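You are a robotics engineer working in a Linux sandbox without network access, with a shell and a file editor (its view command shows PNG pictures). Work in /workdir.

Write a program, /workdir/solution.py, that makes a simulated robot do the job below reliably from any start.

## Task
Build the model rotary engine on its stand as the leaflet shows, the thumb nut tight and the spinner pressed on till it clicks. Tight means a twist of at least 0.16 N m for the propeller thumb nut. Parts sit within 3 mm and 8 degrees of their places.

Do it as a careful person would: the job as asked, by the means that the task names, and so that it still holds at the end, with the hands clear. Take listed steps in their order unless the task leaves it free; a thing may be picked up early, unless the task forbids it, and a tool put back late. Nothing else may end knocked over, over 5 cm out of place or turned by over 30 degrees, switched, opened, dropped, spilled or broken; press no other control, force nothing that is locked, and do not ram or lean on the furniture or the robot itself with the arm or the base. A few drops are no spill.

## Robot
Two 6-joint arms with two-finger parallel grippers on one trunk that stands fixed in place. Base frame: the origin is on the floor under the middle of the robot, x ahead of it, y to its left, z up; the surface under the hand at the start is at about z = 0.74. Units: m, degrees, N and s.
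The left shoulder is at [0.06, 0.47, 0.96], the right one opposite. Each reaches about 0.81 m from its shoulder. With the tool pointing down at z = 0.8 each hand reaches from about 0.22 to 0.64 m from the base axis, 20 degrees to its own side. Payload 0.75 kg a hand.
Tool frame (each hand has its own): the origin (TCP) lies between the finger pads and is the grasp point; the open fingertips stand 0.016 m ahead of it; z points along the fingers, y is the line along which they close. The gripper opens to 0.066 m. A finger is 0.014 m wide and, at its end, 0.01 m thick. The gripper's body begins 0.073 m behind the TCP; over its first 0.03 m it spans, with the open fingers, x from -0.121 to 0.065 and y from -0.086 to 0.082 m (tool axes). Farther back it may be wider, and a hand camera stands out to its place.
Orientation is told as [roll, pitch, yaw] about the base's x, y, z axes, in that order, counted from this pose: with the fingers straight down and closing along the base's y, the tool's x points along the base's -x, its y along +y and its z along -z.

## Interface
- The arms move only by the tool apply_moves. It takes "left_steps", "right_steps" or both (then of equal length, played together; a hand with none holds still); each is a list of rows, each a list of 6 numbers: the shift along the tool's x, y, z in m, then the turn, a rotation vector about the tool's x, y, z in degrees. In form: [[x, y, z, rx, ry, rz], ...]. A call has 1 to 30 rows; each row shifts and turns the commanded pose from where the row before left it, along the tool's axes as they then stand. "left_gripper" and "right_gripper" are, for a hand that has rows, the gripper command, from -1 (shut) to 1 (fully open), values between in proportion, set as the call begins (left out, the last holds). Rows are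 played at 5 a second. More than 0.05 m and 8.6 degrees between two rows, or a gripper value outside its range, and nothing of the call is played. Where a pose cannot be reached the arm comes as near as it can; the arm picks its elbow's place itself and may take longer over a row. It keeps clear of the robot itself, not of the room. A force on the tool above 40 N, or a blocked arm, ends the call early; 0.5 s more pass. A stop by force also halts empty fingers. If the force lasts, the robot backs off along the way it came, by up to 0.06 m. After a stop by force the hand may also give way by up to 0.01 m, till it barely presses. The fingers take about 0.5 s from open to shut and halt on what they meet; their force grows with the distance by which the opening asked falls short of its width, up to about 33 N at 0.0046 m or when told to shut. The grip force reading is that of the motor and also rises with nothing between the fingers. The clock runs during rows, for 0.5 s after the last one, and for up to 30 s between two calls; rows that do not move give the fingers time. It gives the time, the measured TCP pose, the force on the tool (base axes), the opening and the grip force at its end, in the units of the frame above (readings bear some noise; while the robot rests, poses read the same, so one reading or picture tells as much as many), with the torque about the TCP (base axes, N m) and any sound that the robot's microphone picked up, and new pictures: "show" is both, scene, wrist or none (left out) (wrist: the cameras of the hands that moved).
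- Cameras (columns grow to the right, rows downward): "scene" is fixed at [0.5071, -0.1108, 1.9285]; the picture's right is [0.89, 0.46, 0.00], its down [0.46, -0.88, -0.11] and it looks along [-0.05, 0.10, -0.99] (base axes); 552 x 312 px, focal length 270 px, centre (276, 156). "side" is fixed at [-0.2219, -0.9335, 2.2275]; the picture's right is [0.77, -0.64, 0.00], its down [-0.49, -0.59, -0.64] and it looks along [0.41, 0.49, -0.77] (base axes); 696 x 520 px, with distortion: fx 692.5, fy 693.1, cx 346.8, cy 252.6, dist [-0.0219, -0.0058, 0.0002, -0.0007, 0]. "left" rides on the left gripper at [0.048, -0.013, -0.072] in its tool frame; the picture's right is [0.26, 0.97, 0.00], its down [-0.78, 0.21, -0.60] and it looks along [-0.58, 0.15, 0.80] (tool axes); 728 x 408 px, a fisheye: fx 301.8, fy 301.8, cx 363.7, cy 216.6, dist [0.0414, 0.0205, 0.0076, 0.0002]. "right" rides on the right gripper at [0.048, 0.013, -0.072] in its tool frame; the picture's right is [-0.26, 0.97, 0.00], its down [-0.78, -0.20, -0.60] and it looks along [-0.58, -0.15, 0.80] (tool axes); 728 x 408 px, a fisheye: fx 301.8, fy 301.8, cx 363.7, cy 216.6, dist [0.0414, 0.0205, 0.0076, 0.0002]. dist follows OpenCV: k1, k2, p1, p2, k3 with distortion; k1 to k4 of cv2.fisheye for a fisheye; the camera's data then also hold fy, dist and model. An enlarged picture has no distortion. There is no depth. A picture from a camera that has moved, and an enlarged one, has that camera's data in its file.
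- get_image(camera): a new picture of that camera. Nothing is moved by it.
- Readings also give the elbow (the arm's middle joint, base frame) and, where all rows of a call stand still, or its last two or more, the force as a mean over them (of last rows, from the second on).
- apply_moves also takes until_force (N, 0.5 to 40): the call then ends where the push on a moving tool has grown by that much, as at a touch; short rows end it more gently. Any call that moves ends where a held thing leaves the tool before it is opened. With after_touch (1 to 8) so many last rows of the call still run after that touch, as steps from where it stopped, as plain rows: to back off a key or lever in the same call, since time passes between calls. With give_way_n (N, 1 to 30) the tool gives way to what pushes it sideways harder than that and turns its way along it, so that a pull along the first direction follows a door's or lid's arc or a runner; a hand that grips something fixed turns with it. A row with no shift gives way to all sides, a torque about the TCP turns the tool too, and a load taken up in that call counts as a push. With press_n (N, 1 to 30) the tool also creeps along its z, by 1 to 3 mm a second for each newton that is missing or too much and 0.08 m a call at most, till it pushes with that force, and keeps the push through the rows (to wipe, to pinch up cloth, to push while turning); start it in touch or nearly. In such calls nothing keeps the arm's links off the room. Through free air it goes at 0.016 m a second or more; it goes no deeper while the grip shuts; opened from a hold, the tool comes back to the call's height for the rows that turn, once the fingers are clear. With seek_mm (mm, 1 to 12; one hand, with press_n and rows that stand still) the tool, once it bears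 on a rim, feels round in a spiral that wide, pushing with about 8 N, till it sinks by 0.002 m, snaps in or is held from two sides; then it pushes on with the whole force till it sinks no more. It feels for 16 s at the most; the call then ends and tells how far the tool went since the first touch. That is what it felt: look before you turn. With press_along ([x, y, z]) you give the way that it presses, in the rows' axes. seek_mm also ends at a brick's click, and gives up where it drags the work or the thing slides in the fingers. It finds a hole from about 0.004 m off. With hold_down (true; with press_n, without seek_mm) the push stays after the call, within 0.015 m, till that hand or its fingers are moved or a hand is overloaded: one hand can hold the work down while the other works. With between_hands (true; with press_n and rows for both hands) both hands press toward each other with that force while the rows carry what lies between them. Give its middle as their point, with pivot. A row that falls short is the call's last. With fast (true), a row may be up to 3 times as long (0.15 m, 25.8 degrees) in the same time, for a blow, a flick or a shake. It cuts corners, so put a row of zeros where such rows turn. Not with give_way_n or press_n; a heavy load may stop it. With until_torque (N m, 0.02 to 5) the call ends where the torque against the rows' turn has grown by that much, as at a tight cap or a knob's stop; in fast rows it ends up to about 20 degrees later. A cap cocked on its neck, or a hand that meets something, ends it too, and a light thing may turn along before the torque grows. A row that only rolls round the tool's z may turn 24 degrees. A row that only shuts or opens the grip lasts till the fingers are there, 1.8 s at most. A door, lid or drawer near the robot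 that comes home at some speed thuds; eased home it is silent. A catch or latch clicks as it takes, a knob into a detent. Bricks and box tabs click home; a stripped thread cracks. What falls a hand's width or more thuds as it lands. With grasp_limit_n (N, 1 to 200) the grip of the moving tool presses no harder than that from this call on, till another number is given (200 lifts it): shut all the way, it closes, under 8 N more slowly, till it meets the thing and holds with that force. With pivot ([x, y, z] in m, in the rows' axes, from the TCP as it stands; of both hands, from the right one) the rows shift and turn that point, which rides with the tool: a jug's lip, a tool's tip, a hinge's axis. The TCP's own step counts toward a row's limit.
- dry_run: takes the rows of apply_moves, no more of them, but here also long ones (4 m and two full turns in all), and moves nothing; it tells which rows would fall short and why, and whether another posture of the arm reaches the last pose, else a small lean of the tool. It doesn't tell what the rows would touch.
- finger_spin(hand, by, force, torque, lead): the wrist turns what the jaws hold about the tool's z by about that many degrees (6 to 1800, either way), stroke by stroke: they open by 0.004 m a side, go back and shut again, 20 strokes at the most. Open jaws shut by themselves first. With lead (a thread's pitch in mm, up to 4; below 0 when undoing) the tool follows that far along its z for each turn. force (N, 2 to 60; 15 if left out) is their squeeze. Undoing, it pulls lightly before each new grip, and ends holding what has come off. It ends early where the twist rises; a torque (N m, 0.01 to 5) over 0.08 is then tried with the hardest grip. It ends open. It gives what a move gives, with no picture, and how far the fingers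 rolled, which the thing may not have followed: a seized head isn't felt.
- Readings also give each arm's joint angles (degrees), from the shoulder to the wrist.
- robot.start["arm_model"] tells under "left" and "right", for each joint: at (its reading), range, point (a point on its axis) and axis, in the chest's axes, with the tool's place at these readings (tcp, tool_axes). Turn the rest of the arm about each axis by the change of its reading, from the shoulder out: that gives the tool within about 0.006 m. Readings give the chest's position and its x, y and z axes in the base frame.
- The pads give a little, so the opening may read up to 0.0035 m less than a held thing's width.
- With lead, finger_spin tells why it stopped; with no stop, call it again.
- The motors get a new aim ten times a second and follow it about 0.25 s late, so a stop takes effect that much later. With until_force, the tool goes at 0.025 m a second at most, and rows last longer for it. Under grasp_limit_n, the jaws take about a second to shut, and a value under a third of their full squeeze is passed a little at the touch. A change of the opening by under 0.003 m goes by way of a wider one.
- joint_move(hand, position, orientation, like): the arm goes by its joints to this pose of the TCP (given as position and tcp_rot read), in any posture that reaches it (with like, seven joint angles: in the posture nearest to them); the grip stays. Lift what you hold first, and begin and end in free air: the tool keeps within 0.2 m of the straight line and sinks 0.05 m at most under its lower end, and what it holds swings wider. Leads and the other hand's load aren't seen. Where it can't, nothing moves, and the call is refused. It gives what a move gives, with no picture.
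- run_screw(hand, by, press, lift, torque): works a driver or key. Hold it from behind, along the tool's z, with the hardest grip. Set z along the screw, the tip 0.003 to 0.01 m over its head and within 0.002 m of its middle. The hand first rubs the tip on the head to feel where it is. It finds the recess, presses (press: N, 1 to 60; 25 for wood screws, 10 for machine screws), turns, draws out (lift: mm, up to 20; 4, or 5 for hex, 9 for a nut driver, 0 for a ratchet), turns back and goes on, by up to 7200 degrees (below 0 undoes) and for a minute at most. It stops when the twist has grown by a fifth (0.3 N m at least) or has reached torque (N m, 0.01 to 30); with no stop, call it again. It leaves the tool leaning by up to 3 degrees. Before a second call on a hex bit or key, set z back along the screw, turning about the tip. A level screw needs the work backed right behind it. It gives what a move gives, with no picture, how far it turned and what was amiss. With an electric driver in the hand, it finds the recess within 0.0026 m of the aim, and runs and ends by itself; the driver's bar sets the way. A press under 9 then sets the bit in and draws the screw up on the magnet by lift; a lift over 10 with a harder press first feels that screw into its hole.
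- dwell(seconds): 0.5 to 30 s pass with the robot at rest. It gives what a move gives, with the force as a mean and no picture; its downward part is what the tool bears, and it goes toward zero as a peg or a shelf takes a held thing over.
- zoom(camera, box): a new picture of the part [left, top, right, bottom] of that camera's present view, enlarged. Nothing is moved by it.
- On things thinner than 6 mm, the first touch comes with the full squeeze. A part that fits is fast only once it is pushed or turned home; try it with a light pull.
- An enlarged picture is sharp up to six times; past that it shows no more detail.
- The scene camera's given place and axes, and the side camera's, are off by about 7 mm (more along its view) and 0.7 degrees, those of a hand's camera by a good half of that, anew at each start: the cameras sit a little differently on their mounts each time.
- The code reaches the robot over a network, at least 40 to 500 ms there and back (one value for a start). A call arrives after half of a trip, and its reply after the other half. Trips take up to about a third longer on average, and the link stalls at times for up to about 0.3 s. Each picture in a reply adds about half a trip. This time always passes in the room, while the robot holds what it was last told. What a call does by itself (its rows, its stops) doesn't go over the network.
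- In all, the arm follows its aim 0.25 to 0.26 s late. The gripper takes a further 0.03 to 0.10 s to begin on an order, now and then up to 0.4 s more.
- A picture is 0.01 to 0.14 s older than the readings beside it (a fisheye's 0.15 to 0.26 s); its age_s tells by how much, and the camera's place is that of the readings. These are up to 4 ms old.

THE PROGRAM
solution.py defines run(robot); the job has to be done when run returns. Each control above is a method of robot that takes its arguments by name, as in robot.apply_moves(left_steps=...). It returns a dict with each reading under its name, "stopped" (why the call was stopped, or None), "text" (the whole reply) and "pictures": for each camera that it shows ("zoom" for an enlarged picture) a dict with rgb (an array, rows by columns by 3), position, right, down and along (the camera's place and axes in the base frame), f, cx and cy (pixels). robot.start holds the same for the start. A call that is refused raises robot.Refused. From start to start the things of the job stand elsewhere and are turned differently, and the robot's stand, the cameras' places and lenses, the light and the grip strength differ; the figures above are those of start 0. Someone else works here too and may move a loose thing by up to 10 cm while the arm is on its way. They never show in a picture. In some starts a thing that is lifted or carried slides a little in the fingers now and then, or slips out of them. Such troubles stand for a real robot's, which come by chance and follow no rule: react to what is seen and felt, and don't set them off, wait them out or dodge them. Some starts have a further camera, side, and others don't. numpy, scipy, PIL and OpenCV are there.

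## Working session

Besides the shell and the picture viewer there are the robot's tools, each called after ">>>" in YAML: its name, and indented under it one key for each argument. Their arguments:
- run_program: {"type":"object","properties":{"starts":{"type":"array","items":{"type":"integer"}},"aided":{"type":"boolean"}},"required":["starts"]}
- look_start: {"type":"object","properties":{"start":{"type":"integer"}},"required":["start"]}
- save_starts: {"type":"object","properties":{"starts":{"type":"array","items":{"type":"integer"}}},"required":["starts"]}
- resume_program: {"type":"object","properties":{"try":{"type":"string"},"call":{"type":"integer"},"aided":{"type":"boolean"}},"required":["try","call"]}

Start 0 reads:
clock: 0.0
left_position: [0.2702, 0.1073, 1.0804]
left_tcp_rot: [0.6, 0.2, 0.0]
left_wrist_force: [-0.4, 0.1, 0.0]
left_torque: [-0.03, 0.03, 0.04]
left_opening: 0.066
left_gripper_force: 0.1
left_joint angles: [60.0, 12.7, 0.0, 69.5, -0.1, 98.4, 59.9]
left_elbow: [0.1209, 0.3634, 1.239]
right_position: [0.3347, -0.1144, 0.9934]
right_tcp_rot: [-0.5, 0.5, 0.0]
right_wrist_force: [0.2, 0.2, -1.1]
right_torque: [0.01, 0.01, 0.03]
right_opening: 0.0659
right_gripper_force: 0.1
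right_joint angles: [52.3, 18.9, 0.0, 77.1, 0.1, 84.7, 52.2]
right_elbow: [0.1515, -0.3502, 1.2228]
chest position: [0.0, 0.0001, 0.96]
chest axes: [[1.0, 0.0, 0.0], [0.0, 1.0, 0.0], [0.0, 0.0, 1.0]]
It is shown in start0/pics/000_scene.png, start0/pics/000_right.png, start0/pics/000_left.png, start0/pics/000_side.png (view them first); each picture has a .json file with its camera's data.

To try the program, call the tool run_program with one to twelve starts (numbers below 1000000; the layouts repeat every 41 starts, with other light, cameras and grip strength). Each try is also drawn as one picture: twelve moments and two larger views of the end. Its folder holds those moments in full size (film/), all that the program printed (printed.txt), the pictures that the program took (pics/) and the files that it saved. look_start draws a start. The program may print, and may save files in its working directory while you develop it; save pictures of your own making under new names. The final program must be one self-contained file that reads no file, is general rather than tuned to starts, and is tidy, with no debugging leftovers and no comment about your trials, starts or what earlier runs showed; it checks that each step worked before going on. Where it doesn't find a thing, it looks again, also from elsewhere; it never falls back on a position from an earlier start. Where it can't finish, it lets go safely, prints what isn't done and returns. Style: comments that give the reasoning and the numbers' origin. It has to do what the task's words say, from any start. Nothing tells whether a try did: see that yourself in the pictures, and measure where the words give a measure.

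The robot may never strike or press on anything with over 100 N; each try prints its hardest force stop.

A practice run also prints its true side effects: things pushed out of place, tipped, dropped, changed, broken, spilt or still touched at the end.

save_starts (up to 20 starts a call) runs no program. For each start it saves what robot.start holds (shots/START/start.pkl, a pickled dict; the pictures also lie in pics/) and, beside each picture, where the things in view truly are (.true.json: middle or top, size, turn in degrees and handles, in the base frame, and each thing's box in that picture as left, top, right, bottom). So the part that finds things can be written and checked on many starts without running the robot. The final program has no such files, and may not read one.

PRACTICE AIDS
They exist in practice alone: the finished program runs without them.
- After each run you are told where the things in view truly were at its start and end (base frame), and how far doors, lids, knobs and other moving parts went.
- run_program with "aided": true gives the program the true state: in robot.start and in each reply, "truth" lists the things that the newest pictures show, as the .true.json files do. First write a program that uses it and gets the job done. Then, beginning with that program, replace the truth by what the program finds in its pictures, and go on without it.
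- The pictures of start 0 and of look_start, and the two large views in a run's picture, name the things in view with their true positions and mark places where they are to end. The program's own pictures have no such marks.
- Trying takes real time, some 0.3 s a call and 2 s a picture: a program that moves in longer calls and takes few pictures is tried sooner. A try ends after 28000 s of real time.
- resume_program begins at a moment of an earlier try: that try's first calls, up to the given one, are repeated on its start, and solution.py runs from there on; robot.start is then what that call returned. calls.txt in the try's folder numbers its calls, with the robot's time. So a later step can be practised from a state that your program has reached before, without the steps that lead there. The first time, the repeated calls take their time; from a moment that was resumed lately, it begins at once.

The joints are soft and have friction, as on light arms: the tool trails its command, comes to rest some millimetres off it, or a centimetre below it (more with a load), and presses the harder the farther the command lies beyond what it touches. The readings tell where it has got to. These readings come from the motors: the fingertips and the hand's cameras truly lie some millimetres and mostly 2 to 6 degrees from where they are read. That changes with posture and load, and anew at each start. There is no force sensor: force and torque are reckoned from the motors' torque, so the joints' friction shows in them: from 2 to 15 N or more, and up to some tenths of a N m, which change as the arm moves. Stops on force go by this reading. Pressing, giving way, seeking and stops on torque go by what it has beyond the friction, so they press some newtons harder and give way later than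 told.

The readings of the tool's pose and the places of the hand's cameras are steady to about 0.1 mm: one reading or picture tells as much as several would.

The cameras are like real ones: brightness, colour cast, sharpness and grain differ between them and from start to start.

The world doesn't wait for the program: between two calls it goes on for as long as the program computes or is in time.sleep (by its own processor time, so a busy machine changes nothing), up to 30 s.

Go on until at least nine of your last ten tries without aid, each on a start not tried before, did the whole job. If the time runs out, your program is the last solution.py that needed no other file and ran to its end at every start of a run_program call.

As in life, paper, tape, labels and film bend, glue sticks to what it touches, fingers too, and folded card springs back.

```bash
cd /workdir; ls -laR . | head -60; nproc; free -g; python3 -c "import numpy, scipy, cv2, PIL; print(numpy.__version__, scipy.__version__, cv2.__version__, PIL.__version__)"; python3 --version
```

```text
.:
total 16
drwxr-xr-x  4 agent agent 4096 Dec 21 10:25 .
drwxr-xr-x 22 root  root  4096 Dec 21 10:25 ..
drwxr-xr-x  2 agent agent 4096 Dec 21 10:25 pics
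drwxr-xr-x  3 agent agent 4096 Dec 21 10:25 start0

./pics:
total 8
drwxr-xr-x 2 agent agent 4096 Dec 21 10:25 .
drwxr-xr-x 4 agent agent 4096 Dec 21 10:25 ..

./start0:
total 12
drwxr-xr-x 3 agent agent 4096 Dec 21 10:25 .
drwxr-xr-x 4 agent agent 4096 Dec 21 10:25 ..
drwxr-xr-x 2 agent agent 4096 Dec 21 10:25 pics

./start0/pics:
total 1624
drwxr-xr-x 2 agent agent   4096 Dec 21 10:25 .
drwxr-xr-x 3 agent agent   4096 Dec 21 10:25 ..
-rw-r--r-- 1 agent agent    273 Jan  1  1970 000_left.json
-rw-r--r-- 1 agent agent 415108 Jan  1  1970 000_left.png
-rw-r--r-- 1 agent agent    276 Jan  1  1970 000_right.json
-rw-r--r-- 1 agent agent 392401 Jan  1  1970 000_right.png
-rw-r--r-- 1 agent agent    198 Jan  1  1970 000_scene.json
-rw-r--r-- 1 agent agent 294995 Jan  1  1970 000_scene.png
-rw-r--r-- 1 agent agent    279 Jan  1  1970 000_side.json
-rw-r--r-- 1 agent agent 525383 Jan  1  1970 000_side.png
2
               total        used        free      shared  buff/cache   available
Mem:               3           0           3           0           0           3
Swap:              0           0           0
2.3.5 1.16.1 4.12.0 12.3.0
Python 3.13.15
```

View /workdir/start0/pics/000_scene.png

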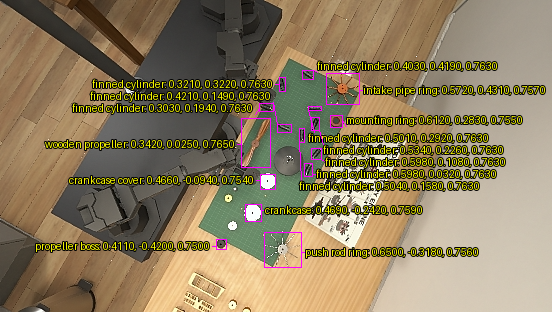

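View /workdir/start0/pics/000_right.png

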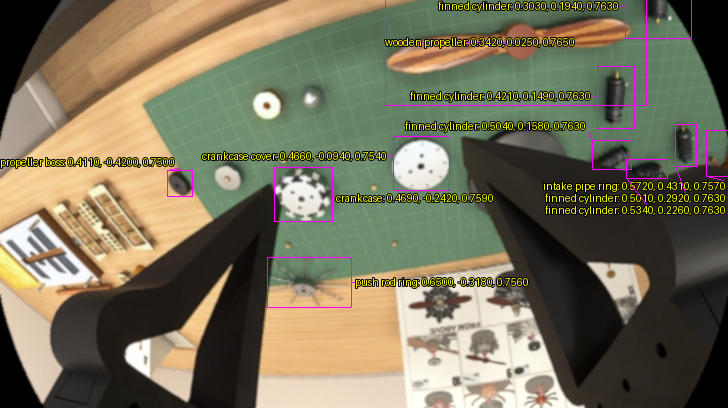

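View /workdir/start0/pics/000_left.png

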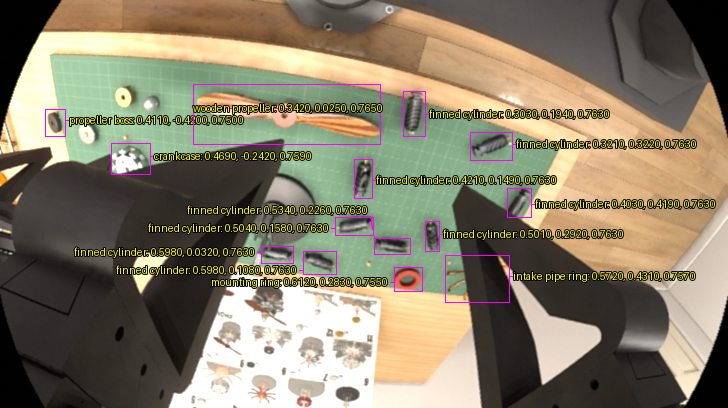

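View /workdir/start0/pics/000_side.png

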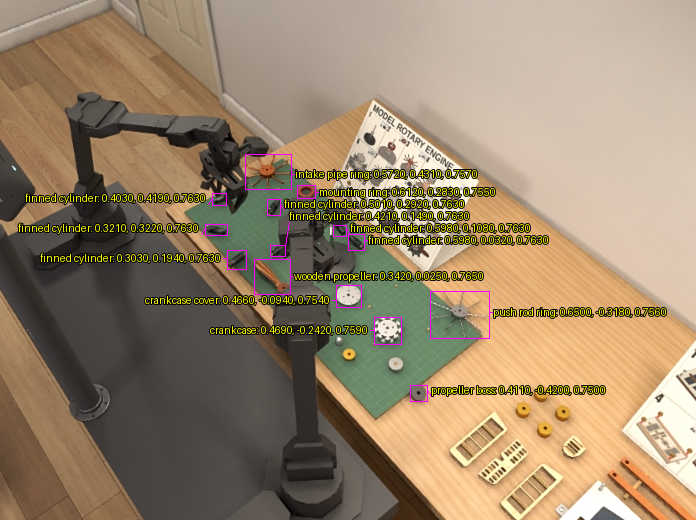

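>>> save_starts:
  starts: [0,1,2,3,4,5,6,7,8,9,10,11,12,13,14,15,16,17,18,19]

```text
shots/0: start.pkl, pics/000_scene.true.json, pics/000_right.true.json, pics/000_left.true.json, pics/000_side.true.json
shots/1: start.pkl, pics/000_scene.true.json, pics/000_right.true.json, pics/000_left.true.json, pics/000_side.true.json
shots/2: start.pkl, pics/000_scene.true.json, pics/000_right.true.json, pics/000_left.true.json, pics/000_side.true.json
shots/3: start.pkl, pics/000_scene.true.json, pics/000_right.true.json, pics/000_left.true.json, pics/000_side.true.json
shots/4: start.pkl, pics/000_scene.true.json, pics/000_right.true.json, pics/000_left.true.json, pics/000_side.true.json
shots/5: start.pkl, pics/000_scene.true.json, pics/000_right.true.json, pics/000_left.true.json, pics/000_side.true.json
shots/6: start.pkl, pics/000_scene.true.json, pics/000_right.true.json, pics/000_left.true.json, pics/000_side.true.json
shots/7: start.pkl, pics/000_scene.true.json, pics/000_right.true.json, pics/000_left.true.json, pics/000_side.true.json
shots/8: start.pkl, pics/000_scene.true.json, pics/000_right.true.json, pics/000_left.true.json, pics/000_side.true.json
shots/9: start.pkl, pics/000_scene.true.json, pics/000_right.true.json, pics/000_left.true.json, pics/000_side.true.json
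shots/10: start.pkl, pics/000_scene.true.json, pics/000_right.true.json, pics/000_left.true.json, pics/000_side.true.json
shots/11: start.pkl, pics/000_scene.true.json, pics/000_right.true.json, pics/000_left.true.json, pics/000_side.true.json
shots/12: start.pkl, pics/000_scene.true.json, pics/000_right.true.json, pics/000_left.true.json, pics/000_side.true.json
shots/13: start.pkl, pics/000_scene.true.json, pics/000_right.true.json, pics/000_left.true.json, pics/000_side.true.json
shots/14: start.pkl, pics/000_scene.true.json, pics/000_right.true.json, pics/000_left.true.json, pics/000_side.true.json
shots/15: start.pkl, pics/000_scene.true.json, pics/000_right.true.json, pics/000_left.true.json, pics/000_side.true.json
shots/16: start.pkl, pics/000_scene.true.json, pics/000_right.true.json, pics/000_left.true.json, pics/000_side.true.json
shots/17: start.pkl, pics/000_scene.true.json, pics/000_right.true.json, pics/000_left.true.json, pics/000_side.true.json
shots/18: start.pkl, pics/000_scene.true.json, pics/000_right.true.json, pics/000_left.true.json, pics/000_side.true.json
shots/19: start.pkl, pics/000_scene.true.json, pics/000_right.true.json, pics/000_left.true.json, pics/000_side.true.json
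```

```bash
cd /workdir; cat start0/pics/*.json; ls shots shots/0 shots/0/*
```

```text
{"position": [0.2225, 0.0937, 1.1534], "right": [-0.2553, 0.9668, 0.0105], "down": [0.7784, 0.1991, 0.5955], "along": [0.5736, 0.1602, -0.8034], "f": 301.8, "cx": 363.7, "cy": 216.6, "fy": 301.8, "dist": [0.0414, 0.0205, 0.0076, 0.0002], "model": "fisheye", "age_s": 0.238}{"position": [0.2875, -0.1007, 1.0666], "right": [0.2558, 0.9666, -0.0115], "down": [0.7806, -0.1995, 0.5924], "along": [0.5703, -0.1605, -0.8056], "f": 301.8, "cx": 363.7, "cy": 216.6, "fy": 301.8, "dist": [0.0414, 0.0205, 0.0076, 0.0002], "model": "fisheye", "age_s": 0.196}{"position": [0.5071, -0.1108, 1.9285], "right": [0.8887, 0.4584, 0.0], "down": [0.4556, -0.8833, -0.1106], "along": [-0.0507, 0.0982, -0.9939], "f": 270.4, "cx": 276.0, "cy": 156.0, "age_s": 0.101}{"position": [-0.2219, -0.9335, 2.2275], "right": [0.7698, -0.6383, 0.0], "down": [-0.493, -0.5947, -0.6351], "along": [0.4053, 0.4889, -0.7725], "f": 692.5, "cx": 346.8, "cy": 252.6, "fy": 693.1, "dist": [-0.0219, -0.0058, 0.0002, -0.0007, 0], "model": "radial", "age_s": 0.089}shots/0/start.pkl

shots:
0
1
10
11
12
13
14
15
16
17
18
19
2
3
4
5
6
7
8
9

shots/0:
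pics
start.pkl

shots/0/pics:
000_left.json
000_left.png
000_left.true.json
000_right.json
000_right.png
000_right.true.json
000_scene.json
000_scene.png
000_scene.true.json
000_side.json
000_side.png
000_side.true.json
```

```bash
cd /workdir; cat shots/0/pics/000_scene.true.json; echo; python3 -c "
import pickle
d=pickle.load(open('shots/0/start.pkl','rb'))
for k,v in d.items():
    if k=='pictures':
        for c,p in v.items(): print(c,{a:(b if a!='rgb' else b.shape) for a,b in p.items()})
    else: print(k,':',v)
"
```

```text
{"time_s": 0.0, "things": [{"name": "mounting ring", "centre": [0.612, 0.283, 0.755], "size": [0.052, 0.052, 0.012], "yaw": -115.0, "tilt": 0, "foot_top_z": [0.749, 0.761], "box": [330, 115, 342, 127]}, {"name": "intake pipe ring", "centre": [0.572, 0.431, 0.757], "size": [0.148, 0.151, 0.016], "yaw": 117.0, "tilt": 0, "foot_top_z": [0.749, 0.765], "box": [326, 73, 359, 104]}, {"name": "crankcase", "centre": [0.469, -0.242, 0.759], "size": [0.068, 0.069, 0.02], "yaw": -31.0, "tilt": 0, "foot_top_z": [0.749, 0.769], "box": [245, 204, 261, 221]}, {"name": "finned cylinder", "centre": [0.501, 0.292, 0.763], "size": [0.054, 0.021, 0.028], "yaw": -153.0, "tilt": 0, "foot_top_z": [0.749, 0.777], "box": [308, 106, 321, 110]}, {"name": "finned cylinder", "centre": [0.421, 0.149, 0.763], "size": [0.054, 0.021, 0.028], "yaw": -177.0, "tilt": 0, "foot_top_z": [0.749, 0.777], "box": [277, 124, 291, 132]}, {"name": "finned cylinder", "centre": [0.321, 0.322, 0.763], "size": [0.054, 0.021, 0.028], "yaw": 128.0, "tilt": 0, "foot_top_z": [0.749, 0.777], "box": [279, 77, 285, 91]}, {"name": "finned cylinder", "centre": [0.534, 0.226, 0.763], "size": [0.054, 0.021, 0.028], "yaw": 93.0, "tilt": 0, "foot_top_z": [0.749, 0.777], "box": [311, 117, 319, 130]}, {"name":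 "finned cylinder", "centre": [0.598, 0.108, 0.763], "size": [0.054, 0.021, 0.028], "yaw": 78.0, "tilt": 0, "foot_top_z": [0.749, 0.777], "box": [311, 148, 321, 159]}, {"name": "finned cylinder", "centre": [0.598, 0.032, 0.763], "size": [0.054, 0.021, 0.028], "yaw": -89.0, "tilt": 0, "foot_top_z": [0.749, 0.777], "box": [304, 163, 312, 176]}, {"name": "finned cylinder", "centre": [0.403, 0.419, 0.763], "size": [0.054, 0.021, 0.028], "yaw": -7.0, "tilt": 0, "foot_top_z": [0.749, 0.777], "box": [302, 70, 313, 79]}, {"name": "finned cylinder", "centre": [0.303, 0.194, 0.763], "size": [0.054, 0.021, 0.028], "yaw": 7.0, "tilt": 0, "foot_top_z": [0.749, 0.777], "box": [259, 103, 273, 111]}, {"name": "finned cylinder", "centre": [0.504, 0.158, 0.763], "size": [0.054, 0.021, 0.028], "yaw": -66.0, "tilt": 0, "foot_top_z": [0.749, 0.777], "box": [299, 128, 304, 142]}, {"name": "crankcase cover", "centre": [0.466, -0.094, 0.754], "size": [0.066, 0.067, 0.01], "yaw": 168.0, "tilt": 0, "foot_top_z": [0.749, 0.759], "box": [260, 174, 275, 189]}, {"name": "push rod ring", "centre": [0.65, -0.318, 0.756], "size": [0.154, 0.156, 0.014], "yaw": 156.0, "tilt": 7, "foot_top_z": [0.737, 0.775], "box": [264, 232, 301, 267]}, {"name": "propeller boss", "centre": [0.411, -0.42, 0.75], "size": [0.038, 0.038, 0.01], "yaw": -43.0, "tilt": 16, "foot_top_z": [0.738, 0.762], "box": [216, 239, 226, 249]}, {"name": "wooden propeller", "centre": [0.342, 0.025, 0.765], "size": [0.26, 0.034, 0.014], "yaw": -90.0, "tilt": 0, "foot_top_z": [0.758, 0.772], "box": [241, 118, 270, 167]}]}
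stopped : None
text : clock: 0.0
left_position: [0.2702, 0.1073, 1.0804]
left_tcp_rot: [0.6, 0.2, 0.0]
left_wrist_force: [-0.4, 0.1, 0.0]
left_torque: [-0.03, 0.03, 0.04]
left_opening: 0.066
left_gripper_force: 0.1
left_joint angles: [60.0, 12.7, 0.0, 69.5, -0.1, 98.4, 59.9]
left_elbow: [0.1209, 0.3634, 1.239]
right_position: [0.3347, -0.1144, 0.9934]
right_tcp_rot: [-0.5, 0.5, 0.0]
right_wrist_force: [0.2, 0.2, -1.1]
right_torque: [0.01, 0.01, 0.03]
right_opening: 0.0659
right_gripper_force: 0.1
right_joint angles: [52.3, 18.9, 0.0, 77.1, 0.1, 84.7, 52.2]
right_elbow: [0.1515, -0.3502, 1.2228]
chest position: [0.0, 0.0001, 0.96]
chest axes: [[1.0, 0.0, 0.0], [0.0, 1.0, 0.0], [0.0, 0.0, 1.0]]
clock : 0.0
left_position : [0.2702, 0.1073, 1.0804]
left_tcp_rot : [0.6, 0.2, 0.0]
left_wrist_force : [-0.4, 0.1, 0.0]
left_torque : [-0.03, 0.03, 0.04]
left_opening : 0.066
left_gripper_force : 0.1
left_joint angles : [60.0, 12.7, 0.0, 69.5, -0.1, 98.4, 59.9]
left_elbow : [0.1209, 0.3634, 1.239]
right_position : [0.3347, -0.1144, 0.9934]
right_tcp_rot : [-0.5, 0.5, 0.0]
right_wrist_force : [0.2, 0.2, -1.1]
right_torque : [0.01, 0.01, 0.03]
right_opening : 0.0659
right_gripper_force : 0.1
right_joint angles : [52.3, 18.9, 0.0, 77.1, 0.1, 84.7, 52.2]
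right_elbow : [0.1515, -0.3502, 1.2228]
chest position : [0.0, 0.0001, 0.96]
chest axes : [[1.0, 0.0, 0.0], [0.0, 1.0, 0.0], [0.0, 0.0, 1.0]]
scene {'position': array([ 0.5071, -0.1108,  1.9285]), 'right': array([0.8887, 0.4584, 0.    ]), 'down': array([ 0.4556, -0.8833, -0.1106]), 'along': array([-0.0507,  0.0982, -0.9939]), 'f': 270.4, 'cx': 276.0, 'cy': 156.0, 'age_s': 0.101, 'rgb': (312, 552, 3)}
right {'position': array([ 0.2875, -0.1007,  1.0666]), 'right': array([ 0.2558,  0.9666, -0.0115]), 'down': array([ 0.7806, -0.1995,  0.5924]), 'along': array([ 0.5703, -0.1605, -0.8056]), 'f': 301.8, 'cx': 363.7, 'cy': 216.6, 'fy': 301.8, 'dist': array([0.0414, 0.0205, 0.0076, 0.0002]), 'model': 'fisheye', 'age_s': 0.196, 'rgb': (408, 728, 3)}
left {'position': array([0.2225, 0.0937, 1.1534]), 'right': array([-0.2553,  0.9668,  0.0105]), 'down': array([0.7784, 0.1991, 0.5955]), 'along': array([ 0.5736,  0.1602, -0.8034]), 'f': 301.8, 'cx': 363.7, 'cy': 216.6, 'fy': 301.8, 'dist': array([0.0414, 0.0205, 0.0076, 0.0002]), 'model': 'fisheye', 'age_s': 0.238, 'rgb': (408, 728, 3)}
side {'position': array([-0.2219, -0.9335,  2.2275]), 'right': array([ 0.7698, -0.6383,  0.    ]), 'down': array([-0.493 , -0.5947, -0.6351]), 'along': array([ 0.4053,  0.4889, -0.7725]), 'f': 692.5, 'cx': 346.8, 'cy': 252.6, 'fy': 693.1, 'dist': array([-0.0219, -0.0058,  0.0002, -0.0007,  0.    ]), 'model': 'radial', 'age_s': 0.089, 'rgb': (520, 696, 3)}
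arm_model : {'left': {'at': [59.95, 12.7, 0.0, 69.53, -0.07, 98.43, 59.87], 'range': [[-175.0, 175.0], [-104.0, 70.0], [0.0, 0.0], [2.0, 178.0], [-175.0, 175.0], [-105.0, 126.0], [-175.0, 175.0]], 'point': [[0.06, 0.47, -0.048], [0.06, 0.47, 0.0], [0.06, 0.47, 0.0], [0.1221, 0.3626, 0.2796], [0.2213, 0.1911, 0.3066], [0.271, 0.1053, 0.3201], [0.2705, 0.1064, 0.2154]], 'axis': [[0.0, 0.0, -1.0], [0.8656, 0.5007, 0.0], [0.0, 0.0, 0.0], [0.8656, 0.5007, 0.0], [-0.4961, 0.8577, -0.1351], [0.8655, 0.5009, 0.0012], [0.0047, -0.0106, 0.9999]], 'slides': [False, False, False, False, False, False, False], 'tcp': [0.2701, 0.1074, 0.1204], 'tool_axes': [[-1.0, 0.0004, 0.0039], [0.0004, 0.9999, 0.0106], [-0.0039, 0.0106, -0.9999]]}, 'right': {'at': [52.28, 18.89, 0.0, 77.12, 0.09, 84.73, 52.2], 'range': [[-175.0, 175.0], [-104.0, 70.0], [0.0, 0.0], [2.0, 178.0], [-175.0, 175.0], [-105.0, 126.0], [-175.0, 175.0]], 'point': [[0.06, -0.47, -0.0481], [0.06, -0.47, 0.0], [0.06, -0.47, 0.0], [0.1539, -0.3486, 0.2646], [0.2756, -0.1913, 0.2437], [0.3364, -0.1126, 0.2332], [0.3355, -0.1136, 0.1285]], 'axis': [[0.0, 0.0, 1.0], [-0.791, 0.6118, 0.0], [0.0, 0.0, 0.0], [-0.791, 0.6118, 0.0], [0.6085, 0.7867, -0.1046], [-0.7909, 0.612, 0.0016], [-0.0091, -0.0091, -0.9999]], 'slides': [False, False, False, False, False, False, False], 'tcp': [0.3347, -0.1144, 0.0335], 'tool_axes': [[-1.0, -0.0004, 0.0083], [-0.0005, 1.0, -0.0091], [-0.0083, -0.0091, -0.9999]]}}
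```

>>> save_starts:
  starts: [20,21,22,23,24,25,26,27,28,29,30,31,32,33,34,35,36,37,38,39]

```text
shots/20: start.pkl, pics/000_scene.true.json, pics/000_right.true.json, pics/000_left.true.json, pics/000_side.true.json
shots/21: start.pkl, pics/000_scene.true.json, pics/000_right.true.json, pics/000_left.true.json, pics/000_side.true.json
shots/22: start.pkl, pics/000_scene.true.json, pics/000_right.true.json, pics/000_left.true.json, pics/000_side.true.json
shots/23: start.pkl, pics/000_scene.true.json, pics/000_right.true.json, pics/000_left.true.json, pics/000_side.true.json
shots/24: start.pkl, pics/000_scene.true.json, pics/000_right.true.json, pics/000_left.true.json, pics/000_side.true.json
shots/25: start.pkl, pics/000_scene.true.json, pics/000_right.true.json, pics/000_left.true.json, pics/000_side.true.json
shots/26: start.pkl, pics/000_scene.true.json, pics/000_right.true.json, pics/000_left.true.json, pics/000_side.true.json
shots/27: start.pkl, pics/000_scene.true.json, pics/000_right.true.json, pics/000_left.true.json, pics/000_side.true.json
shots/28: start.pkl, pics/000_scene.true.json, pics/000_right.true.json, pics/000_left.true.json, pics/000_side.true.json
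shots/29: start.pkl, pics/000_scene.true.json, pics/000_right.true.json, pics/000_left.true.json, pics/000_side.true.json
shots/30: start.pkl, pics/000_scene.true.json, pics/000_right.true.json, pics/000_left.true.json, pics/000_side.true.json
shots/31: start.pkl, pics/000_scene.true.json, pics/000_right.true.json, pics/000_left.true.json, pics/000_side.true.json
shots/32: start.pkl, pics/000_scene.true.json, pics/000_right.true.json, pics/000_left.true.json, pics/000_side.true.json
shots/33: start.pkl, pics/000_scene.true.json, pics/000_right.true.json, pics/000_left.true.json, pics/000_side.true.json
shots/34: start.pkl, pics/000_scene.true.json, pics/000_right.true.json, pics/000_left.true.json, pics/000_side.true.json
shots/35: start.pkl, pics/000_scene.true.json, pics/000_right.true.json, pics/000_left.true.json, pics/000_side.true.json
shots/36: start.pkl, pics/000_scene.true.json, pics/000_right.true.json, pics/000_left.true.json, pics/000_side.true.json
shots/37: start.pkl, pics/000_scene.true.json, pics/000_right.true.json, pics/000_left.true.json, pics/000_side.true.json
shots/38: start.pkl, pics/000_scene.true.json, pics/000_right.true.json, pics/000_left.true.json, pics/000_side.true.json
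shots/39: start.pkl, pics/000_scene.true.json, pics/000_right.true.json, pics/000_left.true.json, pics/000_side.true.json
```

```bash
cd /workdir; mkdir -p v; cat > sheet.py <<'E'
import sys,cv2,numpy as np
def sheet(files,out,cols=3,scale=1.0,labels=None):
    ims=[cv2.imread(f) if isinstance(f,str) else f for f in files]
    ims=[cv2.resize(i,None,fx=scale,fy=scale,interpolation=cv2.INTER_AREA if scale<1 else cv2.INTER_CUBIC) for i in ims]
    h=max(i.shape[0] for i in ims);w=max(i.shape[1] for i in ims)
    rows=(len(ims)+cols-1)//cols
    S=np.zeros((rows*h,cols*w,3),np.uint8)
    for k,i in enumerate(ims):
        i=i.copy()
        l=labels[k] if labels else (files[k][-28:] if isinstance(files[k],str) else str(k))
        cv2.putText(i,l,(3,14),0,0.45,(0,0,0),3);cv2.putText(i,l,(3,14),0,0.45,(0,255,255),1)
        S[k//cols*h:k//cols*h+i.shape[0],k%cols*w:k%cols*w+i.shape[1]]=i
    cv2.imwrite(out,S)
if __name__=='__main__':
    sheet(sys.argv[4:],sys.argv[1],int(sys.argv[2]),float(sys.argv[3]))
E
python3 sheet.py v/a.png 3 1 shots/{0,1,2,3,4,5,6,7,8,9,10,11}/pics/000_scene.png; python3 sheet.py v/b.png 2 1 shots/{0,1,2,3}/pics/000_side.png
```

```text
(no output)
```

View /workdir/v/a.png

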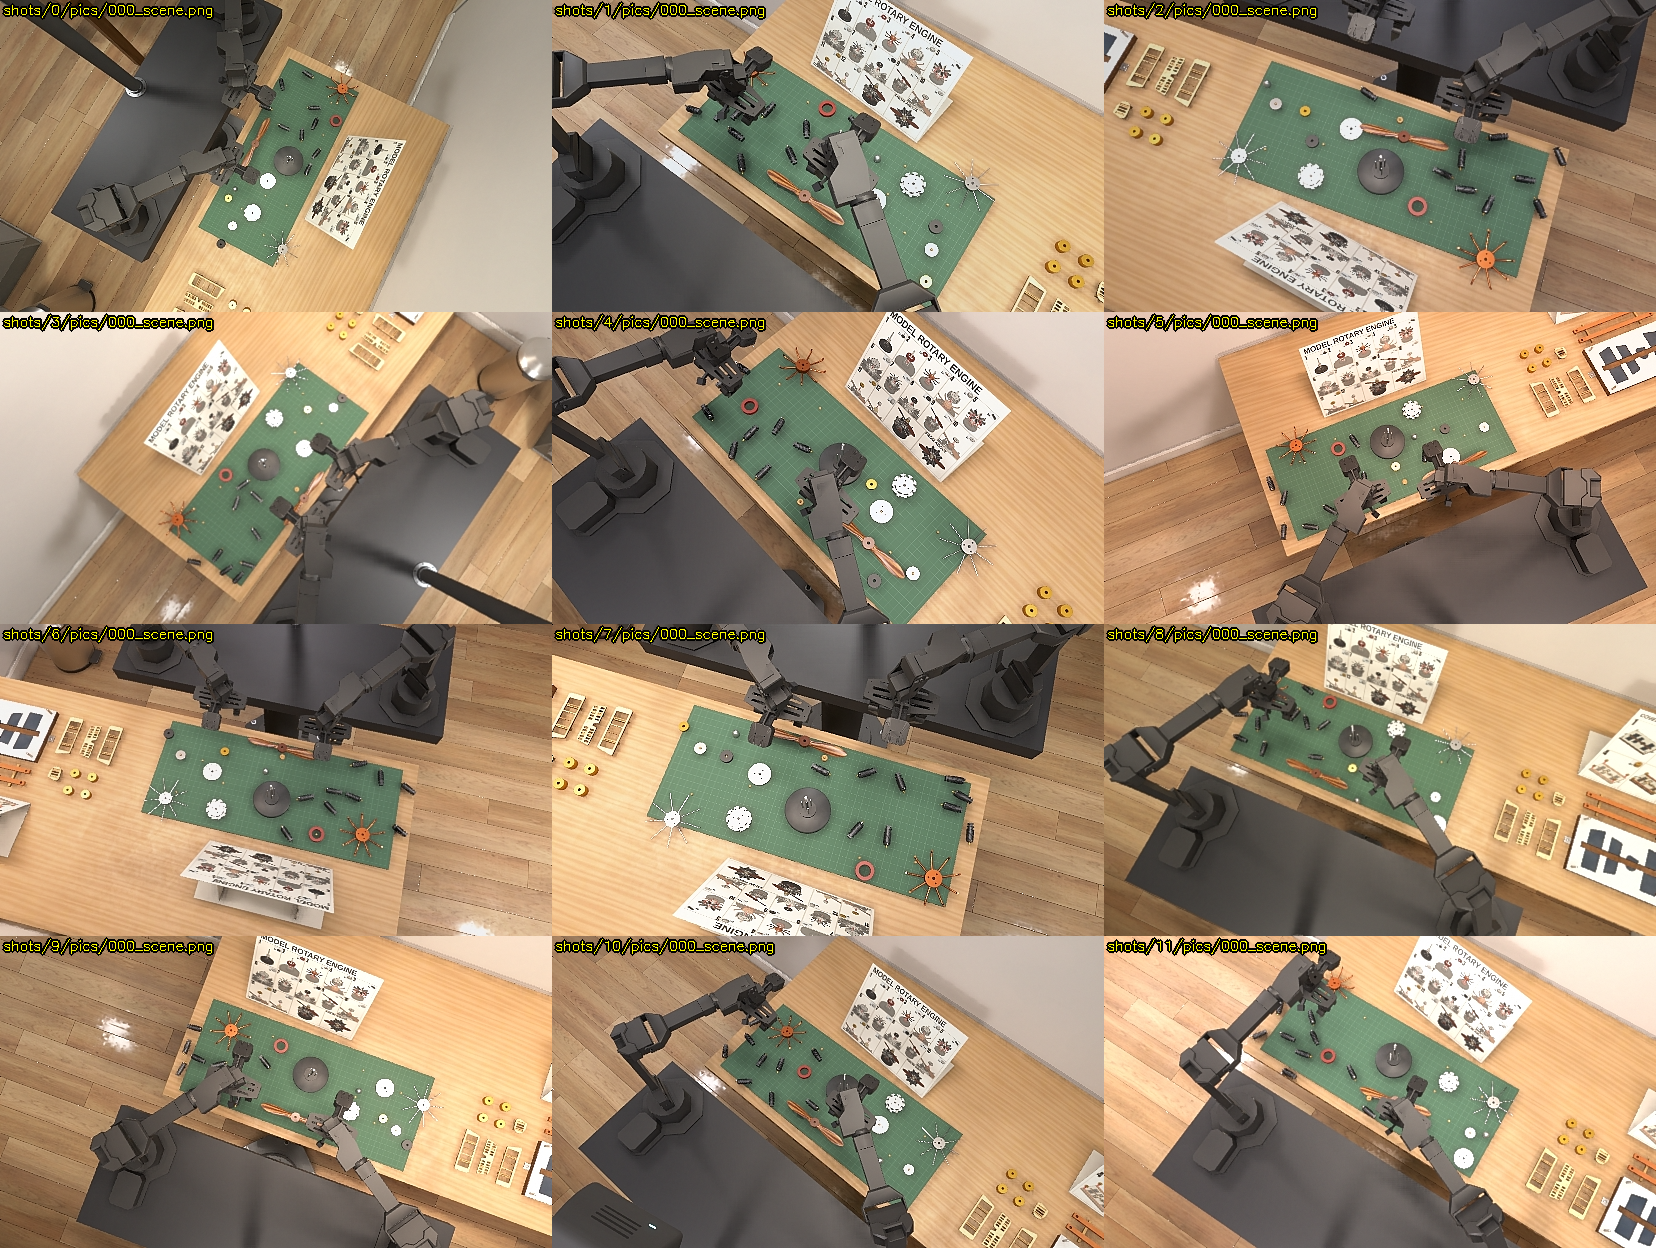

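View /workdir/v/b.png

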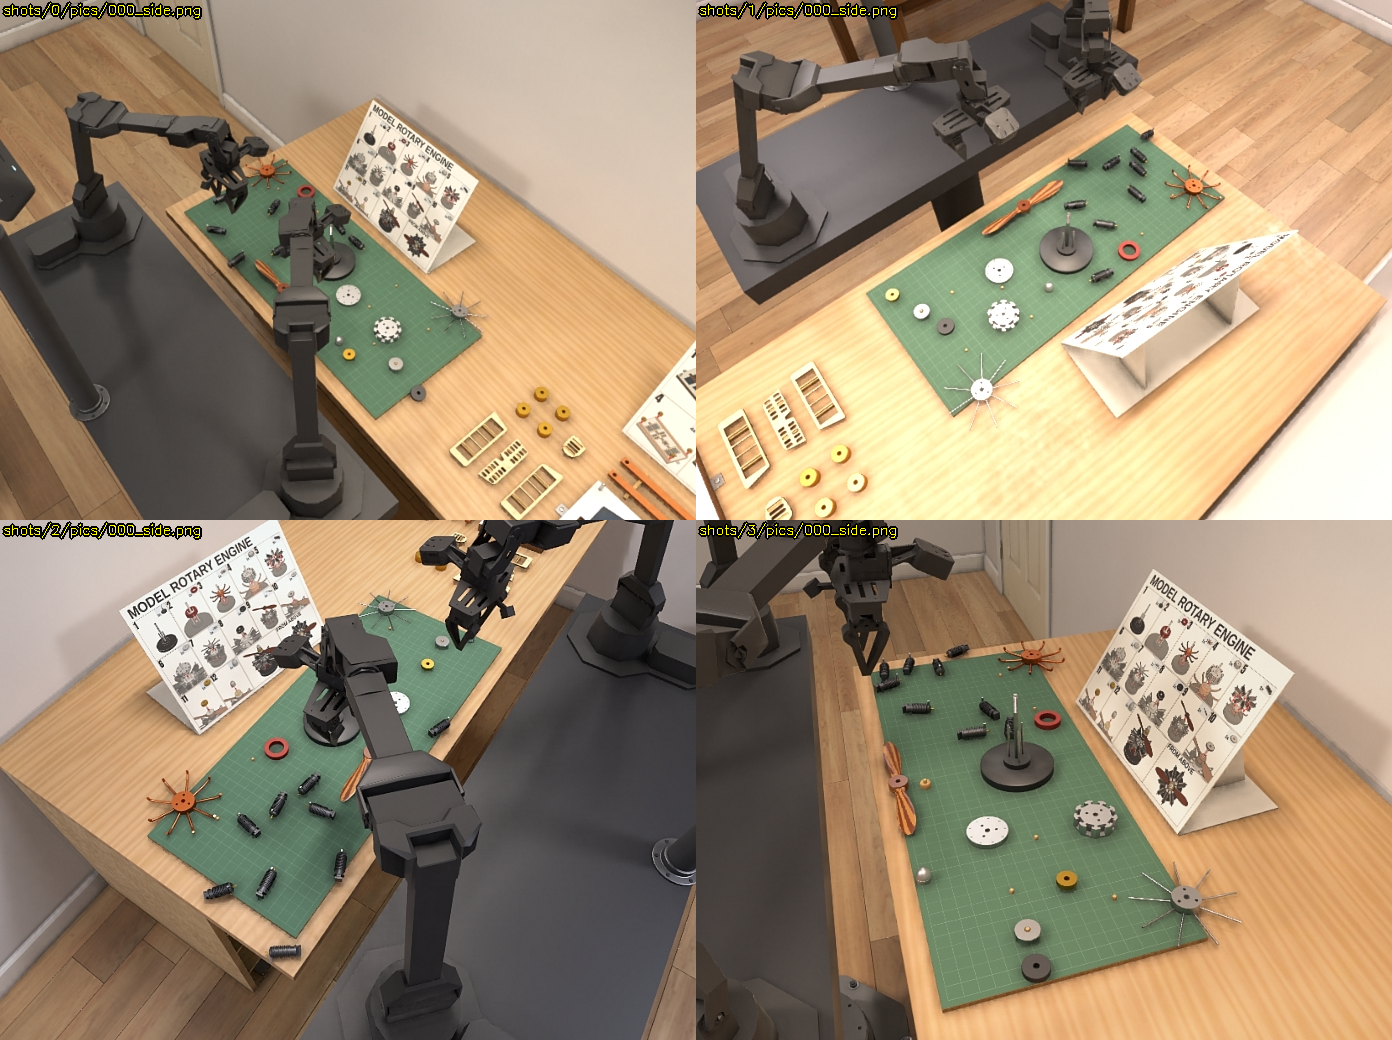

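```bash
cd /workdir; cat > solution.py <<'E'
import numpy as np, os, sys, cv2
def run(robot):
    print(os.getcwd(), os.listdir('.'), sys.version)
    print([k for k in robot.start])
    print(robot.start.get('truth'))
    print([m for m in dir(robot) if not m.startswith('_')])
    r=robot.zoom(camera='side',box=[370,40,610,320])
    print(r['text'], {k:(v if k!='rgb' else v.shape) for k,v in r['pictures']['zoom'].items()})
    for box in ([420,50,530,160],[490,100,600,210],[380,120,490,230],[440,160,550,270],[440,210,550,320]):
        r=robot.zoom(camera='side',box=box)
    r=robot.zoom(camera='side',box=[275,165,365,280])
    r=robot.zoom(camera='side',box=[370,270,430,330])
    r=robot.zoom(camera='side',box=[260,280,320,340])
    r=robot.zoom(camera='side',box=[420,320,560,440])
    r=robot.zoom(camera='side',box=[290,110,390,170])
    r=robot.zoom(camera='side',box=[190,160,310,240])
E
```

```text
(no output)
```

>>> run_program:
  starts: [3]
  aided: true

```text
start 3: the program ran to its end; ended at 5 s after 12 calls; force stops 0; side effects: none; picture: runs/003_start3/film.png
truly, at the start (base frame, m): mounting ring middle [0.601, 0.149, 0.755], turned -103.0 degrees; intake pipe ring middle [0.645, 0.398, 0.757], turned -29.0 degrees; crankcase middle [0.585, -0.149, 0.759], turned -90.0 degrees; finned cylinder middle [0.321, 0.431, 0.763], turned 84.0 degrees; finned cylinder middle [0.319, 0.371, 0.763], turned 20.0 degrees; finned cylinder middle [0.5, 0.21, 0.763], turned 109.0 degrees; finned cylinder middle [0.492, 0.493, 0.749], turned -156.0 degrees; finned cylinder middle [0.374, 0.437, 0.763], turned 71.0 degrees; finned cylinder middle [0.523, 0.14, 0.763], turned -108.0 degrees; finned cylinder middle [0.435, 0.414,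 0.763], turned -90.0 degrees; finned cylinder middle [0.45, 0.144, 0.763], turned -5.0 degrees; finned cylinder middle [0.364, 0.26, 0.763], turned -19.0 degrees; crankcase cover middle [0.415, -0.125, 0.754], turned 114.0 degrees; push rod ring middle [0.649, -0.344, 0.756], turned -44.0 degrees; propeller boss middle [0.415, -0.386, 0.754], turned 163.0 degrees; wooden propeller middle [0.298, 0.036, 0.756], turned -90.0 degrees
truly, at the end (base frame, m): mounting ring middle [0.601, 0.149, 0.755], turned -103.0 degrees; intake pipe ring middle [0.645, 0.398, 0.757], turned -29.0 degrees; crankcase middle [0.585, -0.149, 0.759], turned -90.0 degrees; finned cylinder middle [0.321, 0.431, 0.763], turned 84.0 degrees; finned cylinder middle [0.319, 0.371, 0.763], turned 20.0 degrees; finned cylinder middle [0.5, 0.21, 0.763], turned 109.0 degrees; finned cylinder middle [0.492, 0.493, 0.749], turned -156.0 degrees; finned cylinder middle [0.374, 0.437, 0.763], turned 71.0 degrees; finned cylinder middle [0.523, 0.14, 0.763], turned -108.0 degrees; finned cylinder middle [0.435, 0.414, 0.763], turned -90.0 degrees; finned cylinder middle [0.45, 0.144, 0.763], turned -5.0 degrees; finned cylinder middle [0.364, 0.26, 0.763], turned -19.0 degrees; crankcase cover middle [0.415, -0.125, 0.754], turned 114.0 degrees; push rod ring middle [0.649, -0.344, 0.756], turned -44.0 degrees; propeller boss middle [0.415, -0.386, 0.754], turned 163.0 degrees; wooden propeller middle [0.298, 0.036, 0.756], turned -90.0 degrees
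tre': [0.645, 0.398, 0.757], 'size': [0.148, 0.151, 0.016], 'yaw': -29.0, 'tilt': 0, 'foot_top_z': [0.749, 0.765]}, {'name': 'crankcase', 'centre': [0.585, -0.149, 0.759], 'size': [0.068, 0.069, 0.02], 'yaw': -90.0, 'tilt': 0, 'foot_top_z': [0.749, 0.769]}, {'name': 'finned cylinder', 'centre': [0.321, 0.431, 0.763], 'size': [0.054, 0.021, 0.028], 'yaw': 84.0, 'tilt': 0, 'foot_top_z': [0.749, 0.777]}, {'name': 'finned cylinder', 'centre': [0.319, 0.371, 0.763], 'size': [0.054, 0.021, 0.028], 'yaw': 20.0, 'tilt': 0, 'foot_top_z': [0.749, 0.777]}, {'name': 'finned cylinder', 'centre': [0.5, 0.21, 0.763], 'size': [0.054, 0.021, 0.028], 'yaw': 109.0, 'tilt': 0, 'foot_top_z': [0.749, 0.777]}, {'name': 'finned cylinder', 'centre': [0.492, 0.493, 0.749], 'size': [0.054, 0.021, 0.028], 'yaw': -156.0, 'tilt': 122, 'foot_top_z': [0.733, 0.765]}, {'name': 'finned cylinder', 'centre': [0.374, 0.437, 0.763], 'size': [0.054, 0.021, 0.028], 'yaw': 71.0, 'tilt': 0, 'foot_top_z': [0.749, 0.777]}, {'name': 'finned cylinder', 'centre': [0.523, 0.14, 0.763], 'size': [0.054, 0.021, 0.028], 'yaw': -108.0, 'tilt': 0, 'foot_top_z': [0.749, 0.777]}, {'name': 'finned cylinder', 'centre': [0.435, 0.414, 0.763], 'size': [0.054, 0.021, 0.028], 'yaw': -90.0, 'tilt': 0, 'foot_top_z': [0.749, 0.777]}, {'name': 'finned cylinder', 'centre': [0.45, 0.144, 0.763], 'size': [0.054, 0.021, 0.028], 'yaw': -5.0, 'tilt': 0, 'foot_top_z': [0.749, 0.777]}, {'name': 'finned cylinder', 'centre': [0.364, 0.26, 0.763], 'size': [0.054, 0.021, 0.028], 'yaw': -19.0, 'tilt': 0, 'foot_top_z': [0.749, 0.777]}, {'name': 'crankcase cover', 'centre': [0.415, -0.125, 0.754], 'size': [0.066, 0.067, 0.01], 'yaw': 114.0, 'tilt': 0, 'foot_top_z': [0.749, 0.759]}, {'name': 'push rod ring', 'centre': [0.649, -0.344, 0.756], 'size': [0.154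, 0.156, 0.014], 'yaw': -44.0, 'tilt': 0, 'foot_top_z': [0.749, 0.763]}, {'name': 'propeller boss', 'centre': [0.415, -0.386, 0.754], 'size': [0.038, 0.038, 0.01], 'yaw': 163.0, 'tilt': 0, 'foot_top_z': [0.749, 0.759]}, {'name': 'wooden propeller', 'centre': [0.298, 0.036, 0.756], 'size': [0.26, 0.034, 0.014], 'yaw': -90.0, 'tilt': 0, 'foot_top_z': [0.749, 0.763]}]
['Refused', 'start']
1.84 times; it has an f, cx and cy of its own {'position': array([ 0.2722, -0.8718,  1.4655]), 'right': array([ 0.9539, -0.3   ,  0.    ]), 'down': array([-0.185 , -0.5883, -0.7872]), 'along': array([ 0.2362,  0.751 , -0.6167]), 'f': 1211.9, 'cx': 83.1, 'cy': 392.8, 'age_s': 0.046, 'rgb': (517, 696, 3)}
```

```bash
cd /workdir; ls -R runs/003_start3 | head -60; cat runs/003_start3/calls.txt; head -c 1500 runs/003_start3/printed.txt; python3 sheet.py v/a.png 3 1 runs/003_start3/pics/00[1-6]_zoom.png;python3 sheet.py v/b.png 3 1 runs/003_start3/pics/00[7-9]_zoom.png runs/003_start3/pics/01*_zoom.png
```

```text
runs/003_start3:
calls.txt
film
film.png
pics
printed.txt
solution.py

runs/003_start3/film:
00_0s.png
01_0s.png
02_0s.png
03_5s.png
04_5s.png
05_5s.png
06_5s.png
07_5s.png
08_5s.png
09_5s.png
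10_5s.png
11_5s.png

runs/003_start3/pics:
000_left.json
000_left.png
000_right.json
000_right.png
000_scene.json
000_scene.png
000_side.json
000_side.png
001_zoom.json
001_zoom.png
002_zoom.json
002_zoom.png
003_zoom.json
003_zoom.png
004_zoom.json
004_zoom.png
005_zoom.json
005_zoom.png
006_zoom.json
006_zoom.png
007_zoom.json
007_zoom.png
008_zoom.json
008_zoom.png
009_zoom.json
009_zoom.png
010_zoom.json
010_zoom.png
011_zoom.json
011_zoom.png
012_zoom.json
012_zoom.png
1 0.3 s zoom
2 0.8 s zoom
3 1.2 s zoom
4 1.6 s zoom
5 2.0 s zoom
6 2.5 s zoom
7 3.0 s zoom
8 3.4 s zoom
9 3.8 s zoom
10 4.3 s zoom
11 4.7 s zoom
12 5.2 s zoom
/workdir/runs/003_start3 ['.link', 'solution.py', 'printed.txt', 'pics'] 3.13.15 (main, Aug  5 2026, 12:25:43) [GCC 15.3.0]
['stopped', 'text', 'clock', 'left_position', 'left_tcp_rot', 'left_wrist_force', 'left_torque', 'left_opening', 'left_gripper_force', 'left_joint angles', 'left_elbow', 'right_position', 'right_tcp_rot', 'right_wrist_force', 'right_torque', 'right_opening', 'right_gripper_force', 'right_joint angles', 'right_elbow', 'chest position', 'chest axes', 'truth', 'pictures', 'arm_model']
[{'name': 'mounting ring', 'centre': [0.601, 0.149, 0.755], 'size': [0.052, 0.052, 0.012], 'yaw': -103.0, 'tilt': 0, 'foot_top_z': [0.749, 0.761]}, {'name': 'intake pipe ring', 'centre': [0.645, 0.398, 0.757], 'size': [0.148, 0.151, 0.016], 'yaw': -29.0, 'tilt': 0, 'foot_top_z': [0.749, 0.765]}, {'name': 'crankcase', 'centre': [0.585, -0.149, 0.759], 'size': [0.068, 0.069, 0.02], 'yaw': -90.0, 'tilt': 0, 'foot_top_z': [0.749, 0.769]}, {'name': 'finned cylinder', 'centre': [0.321, 0.431, 0.763], 'size': [0.054, 0.021, 0.028], 'yaw': 84.0, 'tilt': 0, 'foot_top_z': [0.749, 0.777]}, {'name': 'finned cylinder', 'centre': [0.319, 0.371, 0.763], 'size':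 [0.054, 0.021, 0.028], 'yaw': 20.0, 'tilt': 0, 'foot_top_z': [0.749, 0.777]}, {'name': 'finned cylinder', 'centre': [0.5, 0.21, 0.763], 'size': [0.054, 0.021, 0.028], 'yaw': 109.0, 'tilt': 0, 'foot_top_z': [0.749, 0.777]}, {'name': 'finned cylinder', 'centre': [0.492, 0.493, 0.749], 'size': [0.054, 0.021, 0.028], 'yaw': -156.0, 'tilt'
```

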